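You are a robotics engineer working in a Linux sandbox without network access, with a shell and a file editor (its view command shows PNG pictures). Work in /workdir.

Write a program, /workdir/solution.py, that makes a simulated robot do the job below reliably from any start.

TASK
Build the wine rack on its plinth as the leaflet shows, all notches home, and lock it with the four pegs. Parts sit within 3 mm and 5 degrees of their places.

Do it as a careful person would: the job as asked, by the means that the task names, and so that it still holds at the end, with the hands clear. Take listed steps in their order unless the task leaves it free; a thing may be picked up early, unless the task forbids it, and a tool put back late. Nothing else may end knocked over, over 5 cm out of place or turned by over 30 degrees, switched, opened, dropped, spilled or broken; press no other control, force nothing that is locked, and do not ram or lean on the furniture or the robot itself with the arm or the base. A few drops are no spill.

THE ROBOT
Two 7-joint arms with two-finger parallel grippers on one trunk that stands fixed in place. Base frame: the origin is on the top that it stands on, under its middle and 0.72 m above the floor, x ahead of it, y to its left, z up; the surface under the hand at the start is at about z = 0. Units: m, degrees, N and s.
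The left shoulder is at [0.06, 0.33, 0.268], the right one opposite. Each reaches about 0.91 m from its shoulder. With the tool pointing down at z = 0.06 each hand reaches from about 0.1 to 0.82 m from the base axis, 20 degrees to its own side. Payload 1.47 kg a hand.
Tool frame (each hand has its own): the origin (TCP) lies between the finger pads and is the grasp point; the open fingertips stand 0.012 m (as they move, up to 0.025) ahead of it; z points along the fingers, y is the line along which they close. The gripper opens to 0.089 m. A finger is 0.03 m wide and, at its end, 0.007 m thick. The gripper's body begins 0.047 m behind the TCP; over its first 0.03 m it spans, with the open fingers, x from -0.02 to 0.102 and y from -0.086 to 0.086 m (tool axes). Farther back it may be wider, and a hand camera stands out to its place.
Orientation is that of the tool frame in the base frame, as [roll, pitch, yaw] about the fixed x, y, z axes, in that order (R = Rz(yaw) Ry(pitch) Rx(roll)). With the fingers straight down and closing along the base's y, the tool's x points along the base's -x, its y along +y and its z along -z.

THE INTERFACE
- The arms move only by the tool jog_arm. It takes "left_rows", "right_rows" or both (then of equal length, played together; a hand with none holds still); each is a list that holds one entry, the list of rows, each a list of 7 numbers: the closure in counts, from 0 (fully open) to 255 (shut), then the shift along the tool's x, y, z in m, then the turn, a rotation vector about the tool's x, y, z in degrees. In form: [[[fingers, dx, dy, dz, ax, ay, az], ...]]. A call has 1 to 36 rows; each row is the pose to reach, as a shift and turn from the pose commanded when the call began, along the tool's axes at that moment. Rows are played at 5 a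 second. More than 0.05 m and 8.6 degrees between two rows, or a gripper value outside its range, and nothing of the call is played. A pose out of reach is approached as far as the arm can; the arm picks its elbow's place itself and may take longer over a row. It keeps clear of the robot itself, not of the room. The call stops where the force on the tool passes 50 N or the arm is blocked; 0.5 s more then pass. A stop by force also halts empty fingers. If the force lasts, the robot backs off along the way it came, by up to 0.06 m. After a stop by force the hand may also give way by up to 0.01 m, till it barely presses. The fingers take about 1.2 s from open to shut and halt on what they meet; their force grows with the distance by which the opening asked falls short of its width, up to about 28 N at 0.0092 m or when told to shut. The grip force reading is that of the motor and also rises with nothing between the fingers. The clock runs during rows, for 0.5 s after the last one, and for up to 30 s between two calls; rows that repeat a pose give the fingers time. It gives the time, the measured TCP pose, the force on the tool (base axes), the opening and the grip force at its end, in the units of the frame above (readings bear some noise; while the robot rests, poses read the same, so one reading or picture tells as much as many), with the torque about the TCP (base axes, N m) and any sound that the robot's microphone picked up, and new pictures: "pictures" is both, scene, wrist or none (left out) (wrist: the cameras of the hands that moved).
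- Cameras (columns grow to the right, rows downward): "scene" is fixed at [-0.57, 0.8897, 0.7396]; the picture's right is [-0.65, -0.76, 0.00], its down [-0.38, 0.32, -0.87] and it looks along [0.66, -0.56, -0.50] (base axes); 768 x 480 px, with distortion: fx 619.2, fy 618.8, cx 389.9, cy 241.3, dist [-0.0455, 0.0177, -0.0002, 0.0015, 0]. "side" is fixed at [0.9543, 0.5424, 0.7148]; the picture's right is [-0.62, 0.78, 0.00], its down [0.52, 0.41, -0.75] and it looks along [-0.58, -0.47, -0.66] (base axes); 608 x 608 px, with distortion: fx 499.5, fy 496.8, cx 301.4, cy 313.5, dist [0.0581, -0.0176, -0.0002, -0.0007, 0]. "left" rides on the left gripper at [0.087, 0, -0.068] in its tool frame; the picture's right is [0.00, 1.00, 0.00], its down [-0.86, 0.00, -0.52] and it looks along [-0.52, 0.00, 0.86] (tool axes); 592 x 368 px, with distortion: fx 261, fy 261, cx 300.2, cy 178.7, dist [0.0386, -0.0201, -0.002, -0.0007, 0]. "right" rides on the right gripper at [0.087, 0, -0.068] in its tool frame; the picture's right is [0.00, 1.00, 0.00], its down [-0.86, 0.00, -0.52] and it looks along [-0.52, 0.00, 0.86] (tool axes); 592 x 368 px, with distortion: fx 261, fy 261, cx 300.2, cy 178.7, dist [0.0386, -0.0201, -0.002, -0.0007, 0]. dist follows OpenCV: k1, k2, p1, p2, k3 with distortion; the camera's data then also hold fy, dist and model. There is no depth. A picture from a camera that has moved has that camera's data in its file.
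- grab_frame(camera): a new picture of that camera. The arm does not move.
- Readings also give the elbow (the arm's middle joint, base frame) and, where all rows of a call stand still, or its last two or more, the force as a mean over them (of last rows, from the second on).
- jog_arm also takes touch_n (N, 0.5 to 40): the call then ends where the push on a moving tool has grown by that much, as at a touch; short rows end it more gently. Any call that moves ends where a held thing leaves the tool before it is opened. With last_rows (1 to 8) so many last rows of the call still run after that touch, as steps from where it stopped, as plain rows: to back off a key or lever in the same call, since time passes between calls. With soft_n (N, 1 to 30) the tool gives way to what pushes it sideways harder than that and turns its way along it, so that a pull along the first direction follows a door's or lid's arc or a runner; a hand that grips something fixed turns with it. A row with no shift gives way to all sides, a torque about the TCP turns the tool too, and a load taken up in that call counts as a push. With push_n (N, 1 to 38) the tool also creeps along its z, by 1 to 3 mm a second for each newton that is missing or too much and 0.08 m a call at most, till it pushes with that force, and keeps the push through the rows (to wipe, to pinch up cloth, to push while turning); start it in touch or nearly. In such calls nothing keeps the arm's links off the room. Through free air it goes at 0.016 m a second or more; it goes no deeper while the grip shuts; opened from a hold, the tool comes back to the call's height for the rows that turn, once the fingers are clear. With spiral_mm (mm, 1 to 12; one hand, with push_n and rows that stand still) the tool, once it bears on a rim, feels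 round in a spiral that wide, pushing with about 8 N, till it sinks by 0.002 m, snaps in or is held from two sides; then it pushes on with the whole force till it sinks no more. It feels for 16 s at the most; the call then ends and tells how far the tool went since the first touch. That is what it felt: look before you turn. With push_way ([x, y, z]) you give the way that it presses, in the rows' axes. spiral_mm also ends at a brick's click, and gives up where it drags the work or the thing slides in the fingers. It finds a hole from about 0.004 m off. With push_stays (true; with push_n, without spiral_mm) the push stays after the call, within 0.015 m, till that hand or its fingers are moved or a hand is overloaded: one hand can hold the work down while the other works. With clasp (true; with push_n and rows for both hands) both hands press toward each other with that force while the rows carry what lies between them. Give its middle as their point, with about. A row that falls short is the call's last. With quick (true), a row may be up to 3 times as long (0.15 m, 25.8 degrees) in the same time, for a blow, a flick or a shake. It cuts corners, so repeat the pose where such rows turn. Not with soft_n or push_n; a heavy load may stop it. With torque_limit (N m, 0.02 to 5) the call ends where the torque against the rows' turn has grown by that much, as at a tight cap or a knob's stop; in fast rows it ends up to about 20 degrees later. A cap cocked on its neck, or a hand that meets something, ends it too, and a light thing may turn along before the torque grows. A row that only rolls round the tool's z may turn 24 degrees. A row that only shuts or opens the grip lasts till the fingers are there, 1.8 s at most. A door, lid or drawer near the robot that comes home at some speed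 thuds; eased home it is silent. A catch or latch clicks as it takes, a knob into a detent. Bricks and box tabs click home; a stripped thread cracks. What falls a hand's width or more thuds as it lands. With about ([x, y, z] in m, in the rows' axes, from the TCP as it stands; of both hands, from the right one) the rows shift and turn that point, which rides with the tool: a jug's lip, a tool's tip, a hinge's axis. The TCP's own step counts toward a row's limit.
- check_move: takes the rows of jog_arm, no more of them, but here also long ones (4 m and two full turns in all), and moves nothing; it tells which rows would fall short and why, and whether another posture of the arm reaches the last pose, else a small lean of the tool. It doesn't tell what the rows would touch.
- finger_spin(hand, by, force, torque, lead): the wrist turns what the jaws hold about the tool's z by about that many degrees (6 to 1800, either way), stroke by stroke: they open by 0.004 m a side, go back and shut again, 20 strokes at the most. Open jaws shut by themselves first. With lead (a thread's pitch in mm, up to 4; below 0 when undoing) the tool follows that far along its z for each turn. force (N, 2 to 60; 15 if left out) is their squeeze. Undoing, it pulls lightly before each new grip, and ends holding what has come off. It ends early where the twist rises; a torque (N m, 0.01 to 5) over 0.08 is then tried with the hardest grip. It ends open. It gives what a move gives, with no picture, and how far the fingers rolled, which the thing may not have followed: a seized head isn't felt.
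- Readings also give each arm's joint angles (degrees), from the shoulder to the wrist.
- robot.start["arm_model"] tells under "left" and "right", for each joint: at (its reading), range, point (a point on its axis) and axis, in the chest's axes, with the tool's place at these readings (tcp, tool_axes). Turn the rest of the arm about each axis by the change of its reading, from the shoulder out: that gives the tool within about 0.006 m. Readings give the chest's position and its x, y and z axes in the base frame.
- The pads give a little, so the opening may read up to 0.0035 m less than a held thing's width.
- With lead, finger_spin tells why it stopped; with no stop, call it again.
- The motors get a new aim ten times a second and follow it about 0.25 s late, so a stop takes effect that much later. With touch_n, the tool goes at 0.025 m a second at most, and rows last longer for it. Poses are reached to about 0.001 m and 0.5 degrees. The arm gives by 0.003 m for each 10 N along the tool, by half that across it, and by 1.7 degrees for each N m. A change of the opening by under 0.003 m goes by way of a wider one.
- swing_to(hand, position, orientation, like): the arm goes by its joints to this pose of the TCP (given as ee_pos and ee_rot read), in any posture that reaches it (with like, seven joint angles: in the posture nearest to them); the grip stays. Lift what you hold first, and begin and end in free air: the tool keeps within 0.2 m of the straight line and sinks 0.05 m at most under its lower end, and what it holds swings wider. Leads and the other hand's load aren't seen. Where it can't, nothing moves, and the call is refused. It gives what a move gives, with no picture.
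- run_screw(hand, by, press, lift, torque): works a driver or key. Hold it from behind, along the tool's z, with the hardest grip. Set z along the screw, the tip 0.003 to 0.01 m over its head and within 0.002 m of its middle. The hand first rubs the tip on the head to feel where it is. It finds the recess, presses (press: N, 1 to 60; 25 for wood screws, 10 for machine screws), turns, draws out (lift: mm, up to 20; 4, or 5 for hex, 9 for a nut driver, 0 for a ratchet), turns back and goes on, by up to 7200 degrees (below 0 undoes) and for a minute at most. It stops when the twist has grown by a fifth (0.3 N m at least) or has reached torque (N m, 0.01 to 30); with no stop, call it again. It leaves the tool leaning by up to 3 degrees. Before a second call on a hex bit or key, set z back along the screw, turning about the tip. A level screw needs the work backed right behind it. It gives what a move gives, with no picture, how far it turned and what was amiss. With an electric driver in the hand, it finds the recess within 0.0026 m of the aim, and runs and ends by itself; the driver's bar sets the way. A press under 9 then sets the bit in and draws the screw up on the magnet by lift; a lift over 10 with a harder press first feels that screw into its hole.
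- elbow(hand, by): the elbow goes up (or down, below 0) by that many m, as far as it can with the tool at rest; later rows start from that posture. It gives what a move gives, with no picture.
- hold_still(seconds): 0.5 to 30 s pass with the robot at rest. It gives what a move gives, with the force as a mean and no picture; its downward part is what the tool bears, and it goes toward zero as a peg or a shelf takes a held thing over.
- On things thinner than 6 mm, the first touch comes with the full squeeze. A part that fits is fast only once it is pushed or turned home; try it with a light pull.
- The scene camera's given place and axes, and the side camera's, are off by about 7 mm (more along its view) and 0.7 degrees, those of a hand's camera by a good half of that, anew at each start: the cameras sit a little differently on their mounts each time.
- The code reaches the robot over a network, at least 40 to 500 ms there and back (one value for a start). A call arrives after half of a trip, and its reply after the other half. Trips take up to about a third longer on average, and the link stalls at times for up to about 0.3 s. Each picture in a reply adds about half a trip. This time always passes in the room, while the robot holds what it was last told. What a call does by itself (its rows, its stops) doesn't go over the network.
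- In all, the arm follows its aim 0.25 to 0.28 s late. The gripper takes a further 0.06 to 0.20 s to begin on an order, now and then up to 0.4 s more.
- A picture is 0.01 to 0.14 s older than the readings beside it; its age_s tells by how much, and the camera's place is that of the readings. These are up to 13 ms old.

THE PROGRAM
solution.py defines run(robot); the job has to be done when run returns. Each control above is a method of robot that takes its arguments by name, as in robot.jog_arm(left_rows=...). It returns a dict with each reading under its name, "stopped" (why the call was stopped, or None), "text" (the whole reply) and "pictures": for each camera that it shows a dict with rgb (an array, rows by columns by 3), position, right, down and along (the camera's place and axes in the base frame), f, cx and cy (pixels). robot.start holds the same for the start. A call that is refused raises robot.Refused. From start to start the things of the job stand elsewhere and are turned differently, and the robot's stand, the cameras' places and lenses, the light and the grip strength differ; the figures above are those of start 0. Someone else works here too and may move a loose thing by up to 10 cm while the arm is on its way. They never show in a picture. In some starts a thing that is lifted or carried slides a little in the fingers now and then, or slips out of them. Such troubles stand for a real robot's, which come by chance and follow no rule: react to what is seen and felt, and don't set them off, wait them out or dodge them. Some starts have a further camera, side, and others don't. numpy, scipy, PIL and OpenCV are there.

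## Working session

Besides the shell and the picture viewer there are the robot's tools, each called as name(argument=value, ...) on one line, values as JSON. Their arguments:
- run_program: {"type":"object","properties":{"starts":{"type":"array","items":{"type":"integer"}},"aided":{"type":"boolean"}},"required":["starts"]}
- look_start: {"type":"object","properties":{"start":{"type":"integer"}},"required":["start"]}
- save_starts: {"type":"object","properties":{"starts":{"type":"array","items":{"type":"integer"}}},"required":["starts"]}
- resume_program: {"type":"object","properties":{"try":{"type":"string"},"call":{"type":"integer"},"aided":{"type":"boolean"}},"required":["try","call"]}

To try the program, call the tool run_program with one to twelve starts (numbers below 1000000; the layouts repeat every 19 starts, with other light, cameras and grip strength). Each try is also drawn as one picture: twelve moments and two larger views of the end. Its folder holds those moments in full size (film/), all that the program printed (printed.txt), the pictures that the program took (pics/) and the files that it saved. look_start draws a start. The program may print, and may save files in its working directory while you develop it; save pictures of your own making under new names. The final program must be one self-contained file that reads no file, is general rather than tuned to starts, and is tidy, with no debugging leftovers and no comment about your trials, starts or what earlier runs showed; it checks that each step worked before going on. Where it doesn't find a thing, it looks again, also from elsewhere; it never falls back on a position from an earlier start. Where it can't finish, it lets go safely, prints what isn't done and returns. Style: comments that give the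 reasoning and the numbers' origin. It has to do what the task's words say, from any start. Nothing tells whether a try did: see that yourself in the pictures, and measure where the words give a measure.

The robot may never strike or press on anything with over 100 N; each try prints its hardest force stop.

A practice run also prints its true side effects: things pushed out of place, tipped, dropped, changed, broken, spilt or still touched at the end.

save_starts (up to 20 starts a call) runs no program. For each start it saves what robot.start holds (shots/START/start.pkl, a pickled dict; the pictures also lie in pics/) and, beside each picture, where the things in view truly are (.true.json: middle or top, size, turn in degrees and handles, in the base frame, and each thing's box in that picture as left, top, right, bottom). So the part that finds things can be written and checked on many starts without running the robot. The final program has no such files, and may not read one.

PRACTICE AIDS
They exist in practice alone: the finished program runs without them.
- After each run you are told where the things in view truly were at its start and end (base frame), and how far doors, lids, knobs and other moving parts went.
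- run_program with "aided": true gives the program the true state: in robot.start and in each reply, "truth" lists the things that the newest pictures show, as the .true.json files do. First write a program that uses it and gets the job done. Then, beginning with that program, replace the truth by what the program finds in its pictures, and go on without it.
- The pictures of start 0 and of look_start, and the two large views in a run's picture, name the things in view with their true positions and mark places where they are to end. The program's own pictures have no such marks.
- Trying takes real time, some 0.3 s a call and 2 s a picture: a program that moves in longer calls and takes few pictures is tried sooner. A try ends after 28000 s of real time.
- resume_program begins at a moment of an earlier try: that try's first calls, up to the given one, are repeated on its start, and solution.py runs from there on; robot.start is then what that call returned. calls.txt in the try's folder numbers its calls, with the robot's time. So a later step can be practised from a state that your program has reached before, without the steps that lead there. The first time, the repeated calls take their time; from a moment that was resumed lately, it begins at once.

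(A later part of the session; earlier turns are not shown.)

```bash
cd /workdir && cat src/50_sight.py
```

```text
# ---------------------------------------------------------------- pictures

# Each material as a chain of (log R/G, log G/B, log G), from lit to shaded, less the same three for the table top.
# Taken against the table, they hold for any colour cast and exposure.
COLOURS = {
    "table": [(-0.04, -0.01, 0.4), (0, 0, 0), (0.01, 0.01, -0.45), (0.02, 0.05, -0.9), (0.03, 0.08, -1.4)],
    "yellow": [(-0.09, 0.14, 0.65), (-0.03, 0.22, 0.42), (0.07, 0.26, 0.2), (0.12, 0.30, -0.2), (0.15, 0.37, -0.5),
               (0.20, 0.45, -0.9), (0.26, 0.50, -1.4)],
    "red": [(0.30, 0.06, 0.05), (0.42, 0.16, -0.35), (0.52, 0.26, -0.9), (0.58, 0.34, -1.3), (0.67, 0.25, -1.9),
            (0.72, 0.12, -2.4)],
    "brown": [(0.09, -0.05, -0.55), (0.17, 0.02, -0.85), (0.25, 0.12, -1.2), (0.32, 0.22, -1.6), (0.30, 0.12, -2.3)],
    "grey": [(-0.22, -0.24, -0.3), (-0.20, -0.22, -0.8), (-0.15, -0.17, -1.3), (-0.06, -0.08, -2.0)],
    "white": [(-0.20, -0.22, 0.75), (-0.14, -0.14, 0.45), (-0.12, -0.10, 0.0)],
    "green": [(-0.46, -0.04, 0.1), (-0.50, 0.10, -0.6), (-0.45, 0.10, -1.3), (-0.19, 0.15, -0.9), (-0.19, 0.15, -0.4)],
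}
TONE_LOW, TONE_STEP, TONE_COUNT = np.array([-0.7, -0.45, -2.8]), np.array([0.025, 0.025, 0.15]), (64, 48, 26)


def colour_tables():
    """For each material, how likely each cell of the tone space is to show it."""
    spread = np.array([0.035, 0.04, 0.22])
    cells = (np.indices(TONE_COUNT).reshape(3, -1).T * TONE_STEP + TONE_LOW) / spread
    far = []
    for chain in COLOURS.values():
        chain, least = np.array(chain) / spread, np.inf
        for a, b in zip(chain, chain[1:]):
            along = np.clip((cells - a) @ (b - a) / ((b - a) @ (b - a)), 0, 1)
            least = np.minimum(least, np.linalg.norm(cells - a - along[:, None] * (b - a), axis=1))
        far.append(least)
    likely = np.exp(-1.5 * np.array(far))
    return dict(zip(COLOURS, (likely / (likely.sum(0) + math.exp(-9))).astype(np.float32)))


COLOUR_TABLES = colour_tables()
# Brightness and two differences of hue. These count double at an edge, since shadows make none.
OPPOSED = np.array([(1 / 3, 1 / 3, 1 / 3), (0.82, -0.82, 0), (0.47, 0.47, -0.94)], np.float32).T


def tones(rgb):
    r, g, b = np.moveaxis(np.log(rgb.astype(np.float32) + 6), -1, 0)  # 6 counts tame the grain in the dark
    return np.stack([r - g, g - b, g], -1)


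def sample(image, pixels):
    """The image's values at pixel positions of any array shape."""
    flat_pixels = pixels.reshape(-1, 2).astype(np.float32)
    padded = np.zeros((-(-len(flat_pixels) // 512) * 512 or 512, 2), np.float32)
    padded[:len(flat_pixels)] = flat_pixels
    values = cv2.remap(image, padded.reshape(-1, 512, 2), None, cv2.INTER_LINEAR)
    return values.reshape(len(padded), -1)[:len(flat_pixels)].reshape(pixels.shape[:-1] + image.shape[2:])


def box_corners(boxes):
    return np.stack([boxes[:, (0, 1, 2), pick] for pick in itertools.product((0, 1), repeat=3)], 1)


class Camera:
    """What is learnt about a hand's camera: its given place on the hand, how far it is off that, the table's tone."""

    def __init__(self):
        self.given, self.error, self.known, self.table = [], np.eye(4), False, None

    @property
    def mount(self):
        """The tool's reading is noisier than the camera's, so their relation is averaged over all pictures."""
        first = self.given[0]
        return first @ twist(np.mean([untwist(inverse(first) @ t) for t in self.given], 0))

    def learn_table(self, views):
        """The table's tone is the commonest one near that of pale wood under warm light."""
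        found = np.vstack([tones(view.smooth[:230:4, ::4] / 256).reshape(-1, 3) for view in views])
        found = found[found[:, 2] > 3.9]
        centre = np.array([0.23, 0.29])
        for window in (0.14, 0.11, 0.08, 0.06, 0.05, 0.04, 0.04):
            near = np.linalg.norm(found[:, :2] - centre, axis=1) < window
            if near.sum() > 50:
                centre = np.median(found[near, :2], axis=0)
                self.table = np.median(found[near], axis=0)
        if self.table is None:
            raise Trouble("no table top in the pictures")


class View:
    """A picture from a hand's camera, with how far it sees past the robot's own parts (`free`, in steps of DEPTH)."""

    DEPTH = 0.004

    def __init__(self, picture, camera, tool, gap, balls):
        self.camera = camera
        self.given = pose(picture["position"], np.array([picture[k] for k in ("right", "down", "along")]).T)
        camera.given.append(inverse(tool) @ self.given)
        self.tool = self.given @ inverse(camera.mount)
        self.focal = np.array([picture["f"], picture.get("fy", picture["f"])])
        self.centre, self.dist = np.array([picture["cx"], picture["cy"]]), picture.get("dist", [0] * 5)
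        self.smooth = cv2.GaussianBlur(picture["rgb"].astype(np.uint16) * 256, (0, 0), 0.7)
        self._cells = None
        self.free = np.full(self.smooth.shape[:2], 255, np.uint8)
        pixels, depth = self.project(balls[:, :3])
        for i in np.argsort(balls[:, 3] - depth):
            if depth[i] > balls[i, 3] and pixels[i, 0] > -1e4:  # toward the picture's edge a ball shows as an ellipse
                stretch = np.linalg.norm(balls[i, :3] - self.eye) / depth[i]
                radius = (balls[i, 3] + 0.004) * self.focal[0] / depth[i] * stretch ** 0.7
                front = np.clip((depth[i] - balls[i, 3] - 0.01) / self.DEPTH, 0, 254)
                cv2.circle(self.free, tuple(int(v) for v in pixels[i]), int(radius), int(front), -1)
        self.blot_boxes(self.free, self.tool, finger_boxes(gap), 0.0015 if camera.known else 0.006)
        self.free[:2] = self.free[-2:] = self.free[:, :2] = self.free[:, -2:] = 0

    @property
    def clear(self):
        return self.free // 255

    def shows(self, pixels, depth):
        """Whether the robot leaves the sight free at some pixels, up to a depth."""
        column, row = np.moveaxis(pixels + 0.5, -1, 0).astype(np.int32)
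        free = self.free.take(np.ravel_multi_index((row, column), self.free.shape, "clip"))
        return free > np.clip(depth / self.DEPTH, 0, 254)

    @property
    def pose(self):
        return self.given @ self.camera.error

    @property
    def eye(self):
        return self.pose[:3, 3]

    def project(self, points, where=None):
        """Pixels and depths of points (in the frame of `where`, if given); behind the camera, far off the picture."""
        local = apply(inverse(self.pose) if where is None else inverse(self.pose) @ where, points)
        depth = local[..., 2]
        x, y = local[..., 0] / np.maximum(depth, 1e-3), local[..., 1] / np.maximum(depth, 1e-3)
        k1, k2, p1, p2, k3 = self.dist
        r2 = np.minimum(x * x + y * y, 2.2)  # the lens model holds no farther than the picture's corners
        bend = 1 + r2 * (k1 + r2 * (k2 + r2 * k3))
        pixels = np.stack([x * bend + 2 * p1 * x * y + p2 * (r2 + 2 * x * x),
                           y * bend + p1 * (r2 + 2 * y * y) + 2 * p2 * x * y], -1) * self.focal + self.centre
        pixels[depth < 0.01] = -1e5
        return pixels, depth

    def blot_boxes(self, mask, where, boxes, margin, above=-np.inf):
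        """Clears the mask where boxes show, or only what of them is above a height."""
        corners = apply(where, box_corners(boxes + (-margin, margin)))
        pixels, depth = self.project(np.maximum(corners[corners[..., 2].max(1) > above], (-np.inf, -np.inf, above)))
        for corners, front in zip(pixels, depth > 0.01):
            if front.sum() > 2:
                cv2.fillConvexPoly(mask, cv2.convexHull(np.clip(corners[front], -5000, 5000).round().astype(np.int32)), 0)

    def mask_without(self, bodies, margin, above=-np.inf):
        mask = self.clear
        for body in bodies:
            self.blot_boxes(mask, body.pose, body.shape.boxes, margin, above)
        return mask

    def colour(self, name, pixels=None):
        """How likely the given pixels, or all, are to show a material."""
        if self._cells is None:
            cells = np.round((tones(self.smooth / 256) - self.camera.table - TONE_LOW) / TONE_STEP).astype(np.int32)
            self._cells = np.ravel_multi_index(np.moveaxis(cells, -1, 0), TONE_COUNT, mode="clip").astype(np.int32)
        if pixels is None:
            return COLOUR_TABLES[name].take(self._cells)
        column, row = np.moveaxis(pixels + 0.5, -1, 0).astype(np.int32)
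        return COLOUR_TABLES[name].take(self._cells.take(row * self._cells.shape[1] + column, mode="clip"))

    def lit(self, name):
        """The same, weighted toward the bright top faces, which alone lie at one height in all pictures."""
        top = {"yellow": 0.35, "red": -0.3, "brown": -0.7}.get(name)
        if top is None:
            return self.colour(name)
        green = self.smooth[..., 1].astype(np.float32) / 256 + 6
        return self.colour(name) * np.minimum(green / math.exp(self.camera.table[2] + top), 1.1)


# ---------------------------------------------------------------- fitting shapes to the edges in pictures

def meets(eye, points, boxes):
    """At what share of the way from an eye to each point (n, 3) each box (m, 3, 2) is met, as (m, n); 1 if it isn't.

    Eye and points may also be given once for each box."""
    enter, leave = 0.0, 1.0
    for axis in range(3):
        start = np.reshape(eye[..., axis], (-1, 1))
        scale = 1 / (points[..., axis] - start + 1e-12)
        a, b = (boxes[:, axis, :1] - start) * scale, (boxes[:, axis, 1:] - start) * scale
        enter, leave = np.maximum(enter, np.minimum(a, b)), np.minimum(leave, np.maximum(a, b))
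    return np.where(enter < leave, enter, 1)


def expected(view, bodies, colour):
    """What a view would show of some bodies: how high the surface is at each pixel, and whether it has a colour."""
    size = view.free.shape[::-1]
    pixels = np.indices(np.array(size[::-1]) // 2).reshape(2, -1).T[:, None, ::-1] * 2 + 0.5  # half size will do
    lens = np.vstack([np.c_[np.diag(view.focal), view.centre], Z])
    rays = cv2.undistortPoints(pixels, lens, np.array(view.dist, float))[:, 0]
    ends = apply(view.pose, 2 * np.c_[rays, np.ones(len(rays))])
    share, coloured = np.ones(len(ends)), np.zeros(len(ends))
    for body in bodies:
        line = apply(inverse(body.pose), np.vstack([view.eye, ends]))
        near = np.flatnonzero(meets(line[0], line[1:], body.shape.bounds[None])[0] < share)
        met = meets(line[0], line[1:][near], body.shape.boxes).min(0)
        coloured[near[met < share[near]]] = body.shape.colour == colour
        share[near] = np.minimum(share[near], met)
    height = view.eye[2] + share * (ends[:, 2] - view.eye[2])
    return [cv2.resize(image.reshape(size[1] // 2, -1).astype(np.float32), size) for image in (height, coloured)]


def in_sight(view, body, points, bodies):
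    """Which points on a body the view shows: inside its mask and behind nothing."""
    seen = view.shows(*view.project(points, body.pose))
    if seen.any():
        blockers = [body] + [b for b in bodies if b is not body]
        poses = np.array([b.pose for b in blockers])
        ends = apply(body.pose, points[seen])
        line = np.vstack([view.eye, ends + 0.002 * unit(view.eye - ends)])  # stops short of the body's own skin
        local = (line - poses[:, None, :3, 3]) @ poses[:, :3, :3]
        near = meets(local[:, 0], local[:, 1:], np.array([b.shape.bounds for b in blockers])) < 1
        hidden = np.zeros(len(ends), bool)
        for i in np.flatnonzero(near.any(1)):
            boxes = blockers[i].shape.boxes + np.array([0.0004, -0.0004]) * (i == 0)
            hidden[near[i]] |= meets(local[i, 0], local[i, 1:][near[i]], boxes).min(0) < 1
        seen[seen] = ~hidden
    return seen


class Outline:
    """The edges of one body that one view should show, and what the picture shows across them."""

    def __init__(self, view, body, bodies, leader=None):
        self.view, self.body, self.leader = view, body, leader or body
        eye = apply(inverse(body.pose), view.eye)
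        marks = body.shape.marks_from(eye)
        facing = (unit(eye - marks[:, :3])[:, None] * marks[:, 6:].reshape(-1, 2, 3)).sum(2)
        keep = ~((facing > 0) & (facing < 0.12)).any(1)  # the two edges of a face seen that flat blur into one
        keep[keep] = in_sight(view, body, marks[keep, :3], bodies)
        self.marks, facing = marks[keep], facing[keep]
        self.crease = (facing > 0).all(1)
        normals = self.marks[:, 6:].reshape(-1, 2, 3)
        rise = normals @ body.pose[2, :3]
        # The face that counts is the one in sight, or of two the upper one, which is the brighter.
        first = np.where(self.crease, rise[:, 0] >= rise[:, 1], facing[:, 0] > 0)[:, None]
        face, rest = np.where(first, normals[:, 0], normals[:, 1]), np.where(first, normals[:, 1], normals[:, 0])
        self.off_face = unit(rest - face * (rest * face).sum(1, keepdims=True))
        self.shaded = self.crease & (abs(rise[:, 0] - rise[:, 1]) > 0.6)

    def measure(self, reach):
        """Looks `reach` pixels to both sides of each mark and keeps the three best edges there."""
        view, where, points = self.view, self.body.pose, self.marks[:, :3]
        triples = np.array([points, points + 1e-4 * self.marks[:, 3:6], points + 1e-4 * self.off_face])
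        (pixels, ahead, outside), depth = view.project(triples, where)
        normal = unit((ahead - pixels)[:, ::-1] * (1, -1))
        normal *= np.where(((outside - pixels) * normal).sum(1) < 0, -1, 1)[:, None]
        steps = np.arange(-2 * reach - 4, 2 * reach + 5) / 2
        across = pixels[:, None] + steps[:, None] * normal[:, None]
        rgb = sample(view.smooth, across).astype(np.float32)
        slope = (rgb[:, 4:-2] - rgb[:, 2:-4]) / (rgb[..., 1].mean(1)[:, None, None] + 20 * 256) @ OPPOSED
        strength = np.sqrt(np.einsum("nsc,nsc->ns", slope, slope))
        left, middle, right = strength[:, :-2], strength[:, 1:-1], strength[:, 2:]
        offsets = steps[4:-4] + 0.25 * np.clip((right - left) / np.maximum(2 * middle - left - right, 1e-6), -1, 1)
        own, clear = view.colour(self.body.shape.colour, across), view.shows(across, depth[0, :, None])
        inner, outer = own[:, :-8], own[:, 8:]
        fitting = np.where(self.crease[:, None], np.minimum(inner, outer), inner * (1 - 0.5 * outer))
        weights = (middle >= left) & (middle > right) & clear[:, :-8] & clear[:, 8:]
        weights = weights * middle ** 2 / (middle ** 2 + 0.06 ** 2) * (0.15 + 0.85 * fitting)
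        weights *= np.where(self.shaded[:, None] & (slope[:, 1:-1, 0] > 0), 0.2, 1)
        best = np.argsort(-weights, axis=1)[:, :3]
        self.offsets, self.weights = np.take_along_axis(offsets, best, 1), np.take_along_axis(weights, best, 1)
        # How each mark moves along its normal with a twist of the body that leads it, and with one of the camera.
        relation, points = inverse(view.pose) @ self.leader.pose, apply(inverse(self.leader.pose) @ where, points)
        local = apply(relation, points)
        pull = np.c_[normal, -(normal * local[:, :2]).sum(1) / local[:, 2]] * view.focal[0] / local[:, 2:]
        on_body = pull @ relation[:3, :3]
        self.rows = np.c_[on_body, np.cross(points, on_body), -pull, -np.cross(local, pull)]

    def wanted(self, motion, blur):
        """How far each mark should move after a motion of body and camera, and how sure that is."""
        share = self.weights * np.exp(-0.5 * ((self.offsets - (self.rows @ motion)[:, None]) / blur) ** 2)
        total = share.sum(1)
        return (share * self.offsets).sum(1) / (total + 1e-9), total / (total + 0.15)


def play(along, across, up, roll, pitch, yaw):
    """How far a pose may be off, in mm and degrees about its own axes, as weights for a fit."""
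    return np.diag(1 / np.r_[np.array([along, across, up]) / 1000, np.radians([roll, pitch, yaw])] ** 2)


def about(weights, relation):
    """Weights that were meant in another frame, for a body that has the pose `relation` in that frame."""
    r = relation[:3, :3]
    change = np.block([[r, np.cross(np.eye(3), relation[:3, 3]) @ r], [0 * r, r]])
    return change.T @ weights @ change


# The share of a body's marks that found an edge, their number, and the share among those that fix its least sure axis.
Match = collections.namedtuple("Match", "share count weakest")


def fit(priors, views, bodies, reach=6, cameras=False):
    """Moves bodies, and with `cameras` the cameras' mounts too, till their edges lie on those in the views.

    `priors` gives each body a pose that it is drawn to and the weights of that pull. Marks take all edges within
    reach into account at first and then ever fewer. Returns a Match for each body."""
    free = list(priors) + list({view.camera: None for view in views})
    pulls = list(priors.values()) + [(np.eye(4), play(4, 4, 4, 0.4, 0.4, 0.4))] * (len(free) - len(priors))
    size = 6 * len(free) if cameras else 6 * len(priors)
    members = [(b, b) for b in priors] + [(b, b.base) for b in bodies if b.base in priors]
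    weights, outlines = block_diag(*[w for _, w in pulls]), []
    for stage, near in enumerate((reach, max(3, reach // 2), 3)):
        if stage < 2:
            outlines = [o for o in (Outline(v, b, bodies, leader) for b, leader in members for v in views) if len(o.marks) > 3]
        slots = [np.r_[np.arange(6) + 6 * free.index(o.leader), np.arange(6) + 6 * free.index(o.view.camera)] for o in outlines]
        for outline in outlines:
            outline.measure(near)
        now = [thing.pose if thing in priors else thing.error for thing in free]
        off = np.concatenate([untwist(inverse(t) @ home) for t, (home, _) in zip(now, pulls)])
        motion = np.zeros(6 * len(free))
        for blur in np.geomspace(0.6 * near if stage < 2 else 1.0, 0.8 if stage < 2 else 0.6, 7 if stage < 2 else 3):
            normal, target = weights.copy(), weights @ off
            for outline, slot in zip(outlines, slots):
                wanted, sure = outline.wanted(motion[slot], blur)
                weighted = outline.rows.T * sure / (1 + blur ** 2)
                normal[np.ix_(slot, slot)] += weighted @ outline.rows
                target[slot] += weighted @ wanted
            motion[:size] = np.linalg.solve(normal[:size, :size], target[:size])
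        for thing, step in zip(free, motion.reshape(-1, 6)):
            if thing in priors:
                thing.pose = thing.pose @ twist(step)
            else:
                thing.error = thing.error @ twist(step)
    found = {body: [np.zeros((0, 4))] for body in priors}
    for outline, slot in zip(outlines, slots):
        found[outline.leader].append(np.c_[outline.wanted(motion[slot], 0.7)[1], unit(outline.rows[:, :3]) ** 2])
    found = {body: np.vstack(marks) for body, marks in found.items()}
    return {body: Match(m[:, 0].sum() / max(len(m), 1), len(m), ((m[:, 0] @ m[:, 1:] + 0.5) / (m[:, 1:].sum(0) + 1)).min())
            for body, m in found.items()}
```

```bash
cd /workdir && cat src/55_find.py
```

```text
# ---------------------------------------------------------------- finding things from scratch

class Map:
    """Level slices through a box of the room, on which the pictures are laid and averaged.

    What really lies at a slice's height falls on the same place in all pictures; all else is smeared."""

    UNSEEN = 0.3

    def __init__(self, frame, half, cell):
        self.cell, self.shape = cell, tuple(8 * math.ceil(h / cell / 4) for h in half[::-1])
        self.frame = frame @ shift(*((1 - np.array(self.shape[::-1])) * cell / 2))
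        rows, columns = np.indices(np.array(self.shape) // 8 + 2) * 8 - 4.5
        self.coarse = np.stack([columns * cell, rows * cell, 0 * rows], -1)

    def slice(self, views, images, masks, z, unseen=UNSEEN):
        total, count = np.full(self.shape, 0.3 * unseen, np.float32), np.full(self.shape, 0.3, np.float32)
        for view, image, mask in zip(views, images, masks):
            pixels = view.project(self.coarse + z * Z, self.frame)[0].astype(np.float32)
            pixels = np.ascontiguousarray(cv2.resize(pixels, None, fx=8, fy=8)[8:-8, 8:-8])
            seen = cv2.remap(mask, pixels, None, cv2.INTER_NEAREST)
            total += seen * cv2.remap(image, pixels, None, cv2.INTER_LINEAR)
            count += seen
        return total / count

    def place(self, row, column, yaw=0.0):
        return self.frame @ flat(column * self.cell, row * self.cell, 0, yaw)


def rim_probes(shape, cell):
    """Pairs of points just inside and outside a thing's rim as seen from above, at the height of its top there."""
    if shape is LEAFLET:  # its rim is that of the slanted board
        rim = [(s * 0.2115, h, s, 0) for s in (-1, 1) for h in np.linspace(0.02, 0.285, 10)]
        rim += [(x, 0.1525 + s * 0.1525, 0, s) for s in (-1, 1) for x in np.linspace(-0.19, 0.19, 12)]
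        points, outward = np.moveaxis(np.reshape(rim, (-1, 2, 2)) @ np.array([X, LEAFLET_UP]), 1, 0)
        return points - 0.012 * outward, points + 0.018 * outward
    lows, highs, low, high = shape.boxes[..., 0], shape.boxes[..., 1], shape.low[:2], shape.high[:2]
    inner, outer = [], []
    for axis, side in itertools.product((0, 1), (-1, 1)):
        length = (high - low)[1 - axis]
        for along in np.linspace(-1, 1, round(math.sqrt(length / 0.0004))) * (length / 2 - 1.6 * cell):
            point, out = (low + high) / 2, side * np.eye(2)[axis]
            point[1 - axis] += along
            point += out * ((high - low) / 2 - 1.6 * cell)
            under = ((lows[:, :2] <= point) & (point <= highs[:, :2])).all(1)
            if under.any():
                inner.append((*point, highs[under, 2].max()))
                outer.append((*(point + out * 3.8 * cell), highs[under, 2].max()))
    return np.array(inner), np.array(outer)


def upright_candidates(shape, views, frame, half, known, count):
    """The likeliest poses of an upright thing within a rectangle, best first, with their scores (1 would be perfect)."""
    cell = {LEAFLET: 0.006, PLINTH: 0.005, **{holder: 0.004 for holder in HOLDERS}}.get(shape, 0.0025)
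    inner, outer = rim_probes(shape, cell)
    middle = shape.middle * (1, 1, 0)
    probes = np.vstack([inner, outer]) - middle
    span = np.linalg.norm(probes[:, :2], axis=1).max()
    area = Map(frame, np.array(half) + span + 2 * cell, cell)
    raised = 0.003 * (shape in LAYERS)  # a part stands on the table or 6 mm higher, in a holder
    heights, level = np.unique(np.round((probes[:, 2] + raised) / (3 * cell)) * 3 * cell, return_inverse=True)
    images, masks = [v.lit(shape.colour) for v in views], [v.mask_without(known, 0.001) for v in views]
    volume = np.array([area.slice(views, images, masks, z) for z in heights])
    likely = volume[np.unique(level[:len(inner)])].max(0) > (0.25 if shape in HOLDERS else 0.35)
    border = math.ceil(span / cell) + 1
    rows, columns = np.array(np.nonzero(likely[border:-border, border:-border])) + border
    starts, values = rows * area.shape[1] + columns, volume.ravel()
    best, best_yaw = np.zeros(len(rows)), np.zeros(len(rows))
    for yaw in np.arange(0, 360 if shape is LEAFLET else 180, math.degrees(2.4 * cell / span)):
        steps = np.round(apply(turn(Z, yaw), probes)[:, :2] / cell).astype(int)
        steps = (level * area.shape[0] + steps[:, 1]) * area.shape[1] + steps[:, 0]
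        hopeful = np.flatnonzero(values.take(starts[:, None] + steps[:len(inner):6]).mean(1) > 0.3)
        found = values.take(starts[hopeful, None] + steps)
        score = found[:, :len(inner)].mean(1) - found[:, len(inner):].mean(1)
        better = hopeful[score > best[hopeful]]
        best[better], best_yaw[better] = score[score > best[hopeful]], yaw
    out = []
    while len(out) < count and len(best) and best.max() > 0.15:
        i = best.argmax()
        where = area.place(rows[i], columns[i], best_yaw[i])
        out.append((shift(z=raised) @ where @ shift(*-middle), best[i]))
        local = apply(turn(Z, -best_yaw[i]), np.c_[columns - columns[i], rows - rows[i], 0 * rows] * cell)
        best[(abs(local[:, :2]) < abs(probes[:, :2]).max(0)).all(1)] = 0
    return out


def tumbled_candidates(shape, views, frame, half, known, random):
    """The likeliest poses of a part that may stand, lean or lie anyhow, best first, with their scores.

    A point in space speaks for the part where the pictures show its colour and no known thing explains that, and
    against it where one shows another colour. Random poses are then jogged toward the points that speak for it."""
    area = Map(frame, half, 0.004)
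    images, floors = [], []
    for view in views:
        floor, explained = expected(view, known, shape.colour)
        likely, fresh = view.colour(shape.colour), 1 - cv2.dilate(explained, np.ones((5, 5)))
        images.append(fresh * np.minimum(2 * likely, 1) - 2 * np.maximum(1 - 4 * likely, 0))
        floors.append(np.where(view.clear, floor, np.inf))
    top = 0.12 + max(b.middle[2] for b in known if b.shape in LAYERS + (PLINTH,))
    volume = np.array([area.slice(views, images, [np.uint8(floor < z) for floor in floors], z, -0.2)
                       for z in np.arange(0, top, area.cell)])
    volume = np.pad(volume, 1, constant_values=-4)
    for body in known:  # nothing can be inside another thing
        relation = inverse(body.pose) @ area.frame @ shift(*[-area.cell] * 3)
        ends = apply(inverse(relation), box_corners(body.shape.bounds[None])[0])[:, ::-1] / area.cell
        block = tuple(map(slice, *np.clip([ends.min(0), ends.max(0) + 1], 0, volume.shape).astype(int)))
        if body.shape in KIT and body.shape is not LEAFLET:
            volume[block][body.shape.distance(apply(relation, np.mgrid[block].T[..., ::-1] * area.cell)).T < 0] = -4
    hot = np.argwhere(volume > 0.25)[:, ::-1] * area.cell
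    if len(hot) < 100:
        return []
    probes = random.uniform(shape.low, shape.high, (600, 3))
    probes = probes[shape.distance(probes) < 0][:250] - shape.middle

    def score(centres, turns):
        cells = (centres[:, None] + probes @ turns.transpose(0, 2, 1)) / area.cell + 0.5
        return volume.take(np.ravel_multi_index(cells.astype(int).T[::-1], volume.shape, "clip")).mean(0)

    a, b = hot[random.integers(len(hot), size=(2, 40000))]
    pairs = np.flatnonzero(abs(np.linalg.norm(b - a, axis=1) / shape.high[0] - 1.2) < 0.8)[:6000]
    along = unit(b - a)[pairs]
    across = unit(np.cross(along, random.normal(size=along.shape)))
    centres, turns = (a + b)[pairs] / 2, np.stack([along, across, np.cross(along, across)], -1)
    scores = score(centres, turns)
    for number in range(90):  # ever fewer poses take ever smaller steps, in the ways that the shape leaves unsure
        keep = np.argsort(-scores)[:max(300, int(2000 * 0.94 ** number))]
        centres, turns, scores = centres[keep], turns[keep], scores[keep]
        steps = random.normal(size=(len(keep), 6)) * (random.random((len(keep), 6)) < 0.4) * 0.98 ** number
        steps *= np.r_[0.02, 0.005, 0.008, 0.012 / shape.high[2], 0.02 / shape.high[0], 0.008 / shape.high[0]]
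        trial = centres + np.einsum("nij,nj->ni", turns, steps[:, :3]), turns @ Rotation.from_rotvec(steps[:, 3:]).as_matrix()
        found = score(*trial)
        better = found > scores
        centres[better], turns[better], scores[better] = trial[0][better], trial[1][better], found[better]
    out, taken = [], np.empty((0, len(probes), 3))
    for i in np.argsort(-scores):
        where = area.frame @ pose(centres[i] - area.cell, turns[i])
        if len(out) < 40 and (np.linalg.norm(taken - apply(where, probes), axis=2).mean(1) > 0.005).all():
            taken = np.vstack([taken, apply_all([where, where @ turn(Z, 180)], probes)])  # both ends are alike
            out.append((where @ shift(*-shape.middle), scores[i]))
    return out


def find_bench(views):
    """The rectangle that holds the most table top and the least green or floor, turned so that green lies where
    the partition and the wall are."""
    area = Map(shift(0.45, 0, 0), (1.4, 1.4), 0.01)
    masks = [v.clear for v in views]
    green = area.slice(views, [v.colour("green") for v in views], masks, 0, 0)
    top = area.slice(views, [sum(v.colour(c) for c in ("table", "yellow", "red")) for v in views], masks, 0, 0)
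    size, best = area.shape[0], (0, None)
    for yaw in range(0, 180, 2):
        turned = cv2.getRotationMatrix2D(((size - 1) / 2,) * 2, yaw, 1)
        sums = cv2.blur(cv2.warpAffine(top - 3 * green, turned, (size, size)), (131, 79))  # half the floor is pale
        _, score, _, at = cv2.minMaxLoc(sums)
        if score > best[0]:
            column, row = cv2.invertAffineTransform(turned) @ (*at, 1)
            best = score, area.place(row, column, yaw)
    if best[0] < 0.25:
        return None
    beyond = np.array([(x, 0.44, 0) for x in np.linspace(-0.6, 0.6, 25)] + [(0.72, y, 0) for y in np.linspace(-0.35, 0.35, 15)])
    return max((best[1], best[1] @ turn(Z, 180)),
               key=lambda t: sample(green, apply(inverse(area.frame) @ t, beyond)[:, :2] / area.cell).mean())


def peg_candidates(views, frame, half, known):
    """Pegs may lie, lean or stand, so a head is sought first, as a yellow ball, and then the shaft's way from it."""
    area = Map(frame, np.array(half) + 0.02, 0.0025)
    images, heights = [v.colour("yellow") for v in views], np.arange(0.009, 0.056, 0.007)
    # A yellow thing, or the leaflet's drawing of one, misleads from any height; others hide only what is lower.
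    alike = [b for b in known if b.shape.colour == "yellow" or b.shape is LEAFLET]
    masks = [v.mask_without(alike, 0.002) & [v.mask_without(known, 0, z + 0.002) for z in heights] for v in views]
    radius = np.hypot(*np.mgrid[-7:8, -7:8]) * area.cell
    disc, ring = radius < 0.0075, (radius > 0.0125) & (radius < 0.0175)
    kernel = (disc / disc.sum() - ring / ring.sum()).astype(np.float32)
    heads = np.array([cv2.filter2D(area.slice(views, images, level, z, 0.1), -1, kernel)
                      for z, level in zip(heights, zip(*masks))])
    score = heads.max(0)
    peaks = np.argwhere((score > 0.25) & (score == cv2.dilate(score, np.ones((9, 9)))))
    ways = np.array([(math.cos(a) * math.cos(b), math.sin(a) * math.cos(b), math.sin(b))
                     for b in np.radians(np.arange(-88, 30, 8)) for a in np.arange(0, 6.28, 0.12 / math.cos(b))])
    out = []
    for row, column in sorted(peaks, key=lambda at: -score[tuple(at)])[:16]:
        head = apply(area.place(row, column), heights[heads[:, row, column].argmax()] * Z)
        if any(body.distance(head[None])[0] < 0.002 for body in known):
            continue
        shafts = head + ways[:, None] * np.linspace(0.014, 0.042, 8)[:, None]
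        total, count, level = 0.0, 0.6, abs(shafts[..., 2:] - heights).argmin(-1)
        for view, image, mask in zip(views, images, masks):
            pixels, (middle, depth) = view.project(shafts)[0], view.project(head[None])
            seen = mask.take(np.ravel_multi_index((level, *np.moveaxis(pixels + 0.5, -1, 0)[::-1].astype(int)), mask.shape, "clip"))
            seen = seen * (np.linalg.norm(pixels - middle, axis=-1) > 0.011 * view.focal[0] / depth)
            total, count = total + seen * sample(image, pixels), count + seen
        merit = (total / count).mean(1) - 20 * np.maximum(-0.002 - shafts[:, -1, 2], 0)  # no tip under the table
        for body in known:
            if body.distance(head[None])[0] < 0.045:
                inside = body.distance(shafts).min(1) < -0.003
                standing = (ways[:, 2] < -0.99) * (body.shape is BLOCK)  # in a hole of the block, with its shaft unseen
                merit = np.where(inside, 0.6 * standing, merit)
        way = ways[merit.argmax()]
        across = unit(np.cross(Z, way))
        where = pose(head + 0.0065 * way, np.c_[across, np.cross(-way, across), -way])
        out.append((where, min(merit.max(), score[row, column])))
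    return sorted(out, key=lambda item: -item[1])
```

```bash
cd /workdir && cat src/60_watch.py
```

```text
# ---------------------------------------------------------------- looking about

FLAT = play(15, 15, 0.2, 0.1, 0.1, 5)  # a thing that lies flat on the table
PROPPED = play(10, 10, 3, 1.5, 2.5, 4)  # a part, which may rest on a holder with one end
ROLLED = play(5, 5, 5, 15, 15, 1)  # a peg
ANYHOW = play(8, 8, 8, 8, 4, 4)  # a part that has fallen
KIT = {LEAFLET: 1, PLINTH: 1, PANEL: 4, RAIL: 6, RUNNER: 2, BAR: 2, BLOCK: 1, **dict.fromkeys(HOLDERS, 1), PEG: 4}


def freedom(shape):
    return ROLLED if shape is PEG else PROPPED if shape in LAYERS else FLAT


def resting(body):
    """Weights for seeing once more a thing whose height and lean are known."""
    return about(play(10, 10, 0.5, 0.5, 0.5, 5), pose(rotation=body.pose[:3, :3]))


def out_of_bounds(*boxes):
    """A body that no picture shows, to keep the arms off places where unknown things may be."""
    return Body(Shape("unseen", None, [], boxes), np.eye(4))


class Watcher(Mover):
    """Takes pictures with the hands' cameras and keeps the list of bodies true to them."""

    def __init__(self, robot):
        super().__init__(robot)
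        self.cameras = {h: Camera() for h in HANDS}
        self.views = []  # those taken since a thing was last moved
        self.bench = None

    def all(self, shape):
        return [body for body in self.bodies if body.shape is shape]

    @property
    def plinth(self):
        return next(body for body in self.bodies + self.lost if body.shape is PLINTH)

    def look(self, hand):
        picture = self.robot.grab_frame(camera=hand)["pictures"][hand]
        behind_wrist = (self.arm_balls[hand][1] < 4).sum()
        centres, radii, _ = self.balls(other(hand), self.joints(other(hand)))
        balls = np.vstack([self.fixed[hand], np.c_[centres[0], radii], self.balls_now(hand)[:behind_wrist]])
        view = View(picture, self.cameras[hand], self.tool(hand), self.gap(hand), balls)
        self.views.append(view)
        for holder, load in self.held.items():
            if load:
                load[0].pose = (view.tool if holder == hand else self.tool(holder)) @ load[1]
        return view

    def visible(self):
        return [body for body in self.bodies if body.shape in KIT]

    def best_fit(self, body, starts, views, weights, reach):
        """Fits a body from several poses, till one fit is plainly right, and leaves it at the best."""
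        best = None
        for start in starts:
            body.pose = start
            match = fit({body: (start, weights)}, views, self.visible(), reach)[body]
            merit = match.share + 0.3 * match.weakest - 8 / (match.count + 1)  # a few marks find edges anywhere
            if best is None or merit > best[0]:
                best = merit, match, body.pose
            if match.share > 0.66 and match.weakest > 0.55 and match.count > 50:
                break
        _, match, body.pose = best
        return match

    def measure(self, body, views, weights, reach=6, guesses=()):
        """Fits a body to fresh views, from where it should be and from any other guesses at its pose.

        If they don't show it near one of these, it is left as it was."""
        before = body.pose
        match = self.best_fit(body, [before, *guesses], views, weights, reach)
        self.note("  measure", body.shape.name, *match, inverse(before) @ body.pose)
        seen = match.share > 0.42 and match.weakest > 0.25 and match.count >= 15  # a good fit has 0.6 and 0.45
        if not seen:
            body.pose = before
        return seen

    def viewpoints(self, hand, points, sights, skip):
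        """Postures with a free sight on some points, whose middle then lies 10 degrees over the picture's, clear of
        the fingers. A sight is the heading and the tilt of the view, a turn of the picture, and a distance."""
        mount, middle = self.cameras[hand].mount, np.mean(points, 0)
        lean = math.degrees(math.asin(-mount[0, 2])) - 10
        for heading, tilt, roll, distance in sights:
            slant = turn(Z, heading) @ turn(Y, -tilt) @ turn(Z, roll)
            tool = slant @ DOWN @ turn(Y, lean)
            eye = middle + distance * slant[:3, 2]
            tool[:3, 3] = eye - tool[:3, :3] @ mount[:3, 3]
            q = self.arms[hand].posture(tool)
            if q is None or abs(q[4]) > 100 or self.clearance(hand, q, load=self.held[hand])[0] < 0.025:
                continue
            lines = np.linspace(eye, points, 16)[:-2].reshape(-1, 3)
            gaps = [body.distance(lines).min() for body in self.bodies if body.shape.colour and body not in skip]
            if min(*gaps, between_balls(lines[None], np.zeros(len(lines)), self.fixed[hand])[0]) > 0.008:
                yield q, eye

    def look_at(self, point, distance, roll=0, tilts=(0, 20, 35, 50), hands=None, skip=(), headings=None):
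        """A view of a point from about that far, by the nearer hand if it can; None if there is no way."""
        for hand in hands or sorted(HANDS, key=lambda h: np.linalg.norm(point - self.arms[h].shoulder)):
            outward = math.degrees(math.atan2(*(point - self.arms[hand].shoulder)[1::-1]))
            bearings = np.subtract(headings, outward) if headings else (0, 50, -50, 100, -100)
            sights = [(outward + bearing, tilt, roll + more - bearing, distance) for tilt in tilts
                      for bearing in (bearings if tilt else (0,)) for more in (0, 40, -40, 80, -80, 180)]
            for q, eye in itertools.islice(self.viewpoints(hand, point[None], sights, skip), 3):
                with contextlib.suppress(Trouble):
                    self.go(hand, q, sight=np.c_[np.linspace(eye, point, 5)[:4], np.linspace(0.05, 0.4 * distance, 4)])
                    return self.look(hand)
        return None

    def stand_by(self, hand, points, normal, postures):
        """Has the other hand watch some points along a normal while this one goes through some postures.

        A hand's own camera looks along what it holds and can't tell a slide from a tilt; from the side, both show.
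        Returns whether there was a place to watch from."""
        watcher, heading = other(hand), math.degrees(math.atan2(normal[1], normal[0]))
        centres, radii, on_arm = self.balls(hand, postures, load=self.held[hand])
        swept = np.c_[centres.reshape(-1, 3), np.tile(radii, len(centres))]
        arm = np.c_[centres[0], radii][:on_arm]
        options = sorted(itertools.product((0, 22, -22, 40, -40, 55, -55), (62, 50, 74, 38), (0, 90, -90, 180), (0.27, 0.35, 0.46, 0.6)),
                         key=lambda o: (o[0] / 35) ** 2 + ((o[1] - 62) / 22) ** 2 + abs(o[2]) / 400 + o[3] / 0.1)
        sights = [(heading + side + o[0], *o[1:]) for o in options for side in (0, 180)]
        tries = 0
        for q, eye in self.viewpoints(watcher, points, sights, [self.held[hand][0]] + [b for b in self.bodies if b.base]):
            lines = np.linspace(eye, points, 12).reshape(1, -1, 3)
            if between_balls(*self.balls(watcher, q)[:2], swept)[0] > 0.04 and between_balls(lines, np.zeros(lines.shape[1]), arm)[0] > 0.01:
                with contextlib.suppress(Trouble):
                    self.go(watcher, q, yields=False)
                    return True
                tries += 1
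                if tries > 3:
                    break
        return False

    # ---- the first survey

    def find_room(self):
        """Finds the bench, and with it the wall. Till then the hands only rise and turn where they are."""
        for hand in HANDS:
            self.slide(hand, max(0.42 - self.tool(hand)[2, 3], 0.01) * Z, gap=OPEN, pace=0.04)
        for lean in (0, -25):  # the second round looks farther out
            for hand in HANDS:
                centre, arm = self.tool(hand)[:3, 3], self.arms[hand]
                postures = [arm.posture(flat(*centre, yaw) @ DOWN @ turn(Y, lean), self.joints(hand)) for yaw in (180, 90, -90, 0)]
                postures = sorted((q for q in postures if q is not None), key=lambda q: q[6] * -np.sign(self.joints(hand)[6]))
                for q in postures:
                    if self.clearance(hand, self.steps(self.joints(hand), q), idle=True).min() > 0.01:
                        self._swing(hand, self.joints(hand), q)
                        self.look(hand)
            for camera in self.cameras.values():
                camera.learn_table([view for view in self.views if view.camera is camera] or self.views)
            where = find_bench(self.views)
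            if where is not None:
                self.bench = Body(BENCH, where)
                fit({self.bench: (where, FLAT)}, self.views, [], 12)
                self.bodies.append(self.bench)
                return
        raise Trouble("the bench was not found")

    def scan(self, number):
        """Pictures of the whole bench from about 0.42 m; each round takes them from other places and sides."""
        step = (0, 0.08, -0.08)[number % 3]
        spots = [apply(self.bench.pose, (x + step, y * (-1) ** i + step / 2, 0))
                 for i, x in enumerate((-0.46, -0.16, 0.14, 0.44)) for y in (-0.19, 0.13)]
        for i, spot in enumerate(spots):
            self.look_at(spot, 0.44, (60, -60, 150)[(i + number) % (3 if number else 2)])

    def adopt(self, shape, views, frame, half):
        """Adds the things of a kind that are still missing, as far as the views show them within a rectangle."""
        known = [b for b in self.lying_about() if shape is PEG or b.shape not in HOLDERS]
        lost = [b for b in self.lost if b.shape is shape]
        if shape is PEG:
            found = peg_candidates(views, frame, half, known)
        elif shape in LAYERS and lost:
            found = self.find_tumbled(shape, views, frame, half)
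        else:
            found = upright_candidates(shape, views, frame, half, known, KIT[shape] + 2)
        if shape is HOLDERS[2] and self.all(PANEL):  # the panels hide most of their holder, so it is sought under them
            middle = np.mean([panel.middle for panel in self.all(PANEL)], 0)
            found.append((flat(*middle[:2], 0, yaw_of(self.all(PANEL)[0].pose) + 90), 0.3))
        # Real things score 0.45 or more and 0.6 of their marks find an edge; holders are dark and mostly covered.
        least_score, least_share = (0.2, 0.35) if shape in HOLDERS + (LEAFLET,) else (0.35, 0.58 if shape is PEG else 0.45)
        for where, score in sorted(found, key=lambda c: -c[1]):
            if len(self.all(shape)) >= KIT[shape] or score < least_score:
                break
            body = Body(shape, where)
            if self.overlaps(body):
                continue
            first = shape is PLINTH and not any(camera.known for camera in self.cameras.values())
            share, count, _ = fit({body: (where, freedom(shape))}, views, known, 5 if shape in LAYERS else 9, first)[body]
            self.note("found", body, score, share, count)
            if share > least_share and count >= 30 and not self.overlaps(body):
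                if lost:  # it stays the same body, with what is built on it and what is known of it
                    found_again = min(lost, key=lambda b: np.linalg.norm(b.middle - body.middle))
                    found_again.pose, body = body.pose, found_again
                    lost.remove(body)
                    self.lost.remove(body)
                self.bodies.append(body)

    def find_tumbled(self, shape, views, frame, half):
        """A list of the best pose for one more part of a kind and its score, if its edges bear that out."""
        found = tumbled_candidates(shape, views, frame, half, self.visible() + [self.bench], self.random)
        starts = [where for where, score in found if score > 0.1]
        if not starts:
            return []
        body = Body(shape, starts[0])
        match = self.best_fit(body, starts, views, ANYHOW, 9)
        self.note("tumbled", shape.name, len(starts), found[0][1], *match, body.pose)
        if shape is PANEL and body.pose[2, 2] < 0:  # it has no top or bottom
            body.pose = body.pose @ shift(z=shape.high[2]) @ turn(X, 180)
        return [(body.pose, match.share)] * int(match.share > 0.55 and match.weakest > 0.4)  # wrong ones get 0.5

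    def note(self, *what):
        pass

    def overlaps(self, body):
        """Whether the core of a body lies inside one that it could be mistaken for."""
        core = apply(body.pose, body.shape.balls[:, :3] if body.shape in LAYERS + (PEG,) else body.shape.boxes.mean(2))
        return any(b.distance(core).min() < (0 if b.shape is PEG else -0.002) for b in self.lying_about()
                   if b is not body and (b.shape.colour == "grey") == (body.shape.colour == "grey"))

    def lying_about(self):
        """The things on the bench that are in neither hand."""
        held = [load[0] for load in self.held.values() if load]
        return [b for b in self.visible() if b not in held and b.base not in self.lost]

    def settle(self, views):
        """Fits all things and both cameras' mounts together."""
        seen = [b for b in self.bodies if b.shape.colour]
        priors = {b: (flat(*b.pose[:2, 3], 0, yaw_of(b.pose)) if freedom(b.shape) is FLAT else b.pose, freedom(b.shape)) for b in seen}
        return fit(priors, views, seen, 5, cameras=True)

    def survey(self):
        """Finds every thing of the job. Till then the arms keep above the tallest there could be."""
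        unseen = out_of_bounds((0.215, 2, -2, 2, -1, 0.275), (-2, 2, -2, 2, -1, 0.12))
        self.bodies.append(unseen)
        self.find_room()
        for number in range(3):
            self.scan(number)
            for shape, count in KIT.items():
                if len(self.all(shape)) < count:
                    self.adopt(shape, self.views, self.bench.pose, (0.65, 0.39))
                    if shape in (PLINTH, BLOCK) and self.all(PLINTH):
                        self.settle(self.views)
            missing = [shape.name for shape, count in KIT.items() if len(self.all(shape)) < count and shape.colour != "grey"]
            if not missing:
                break
        if not self.all(LEAFLET) or not self.all(PLINTH):
            raise Trouble("not found: " + ", ".join(missing))
        self.bodies.remove(unseen)
        # The mounts' turn and shift can only be told apart with near pictures too, taken from opposite sides.
        for hand in HANDS:
            ends = [apply(self.plinth.pose, (s * 0.12, 0, PLINTH_TOP)) for s in (-1, 1)]
            end = min(ends, key=lambda point: np.linalg.norm(point - self.arms[hand].shoulder))
            for roll, tilts in ((80, (0, 20, 35, 50)), (-100, (0, 20, 35, 50)), (180, (35, 50))):
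                self.look_at(end, 0.21, roll, tilts, [hand])
        self.settle(self.views)
        for camera in self.cameras.values():
            camera.known = True

    # ---- things that are not where they were

    def review(self):
        """Fits the loose things to the latest views, and gives up as lost those that should show there and don't."""
        for body in self.lying_about():
            if body.base is None and body.shape in LAYERS + (PLINTH, PEG):
                before = body.pose
                share, count, weakest = fit({body: (before, resting(body))}, self.views, self.visible(), 4)[body]
                self.note("  review", body, share, count, weakest, inverse(before) @ body.pose)
                if count < 60:
                    body.pose = before
                elif share < 0.4 or weakest < 0.2:
                    body.pose = before
                    self.lose(body)

    def look_around(self, point):
        """Takes views of a place from above and from four sides, as far as the arms reach."""
        self.look_at(point, 0.38, skip=self.visible())
        for heading in (0, 90, 180, 270):
            self.look_at(point, 0.36, 0, (38, 25), skip=self.visible(), headings=[heading + a for a in (0, 25, -25)])

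    def take_stock(self):
        """Finds what is lost in the latest views, and what else they show to have moved. Returns what was found."""
        found = []
        for number in range(6):
            missing = list(self.lost)
            for shape in {body.shape: None for body in missing}:
                self.adopt(shape, self.views, self.bench.pose, (0.65, 0.39))
            found += [body for body in missing if body not in self.lost]
            if number and self.lost == missing:
                break
            self.review()
        return found

    def search(self):
        """Looks for the lost things: around where they were last known, then all over the bench, and closely where
        they turn up. Meanwhile the arms keep above a standing panel's height."""
        for hand in HANDS:
            self.withdraw(hand)
            if not self.held[hand] and self.clearance(hand, self.joints(hand), OPEN, idle=True)[0] > 0.005:
                self.step(hand, gap=OPEN)  # out of the picture's middle
        unseen = out_of_bounds((-2, 2, -2, 2, -1, 0.11))
        self.bodies.append(unseen)
        self.views, found, visited, scans = [], [], [], 0
        try:
            while len(visited) < 5:
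                places = [body.middle * (1, 1, 0) + 0.03 * Z for body in self.lost + found]
                places = [place for place in places if all(np.linalg.norm(place - seen) > 0.14 for seen in visited)]
                if places:
                    visited.append(places[0])
                    self.look_around(places[0])
                elif self.lost and scans < 3:
                    self.scan(scans)
                    scans += 1
                else:
                    break
                found += self.take_stock()
        finally:
            self.bodies.remove(unseen)
        if self.lost:
            raise Trouble("not found again: " + ", ".join(body.shape.name for body in self.lost))
```

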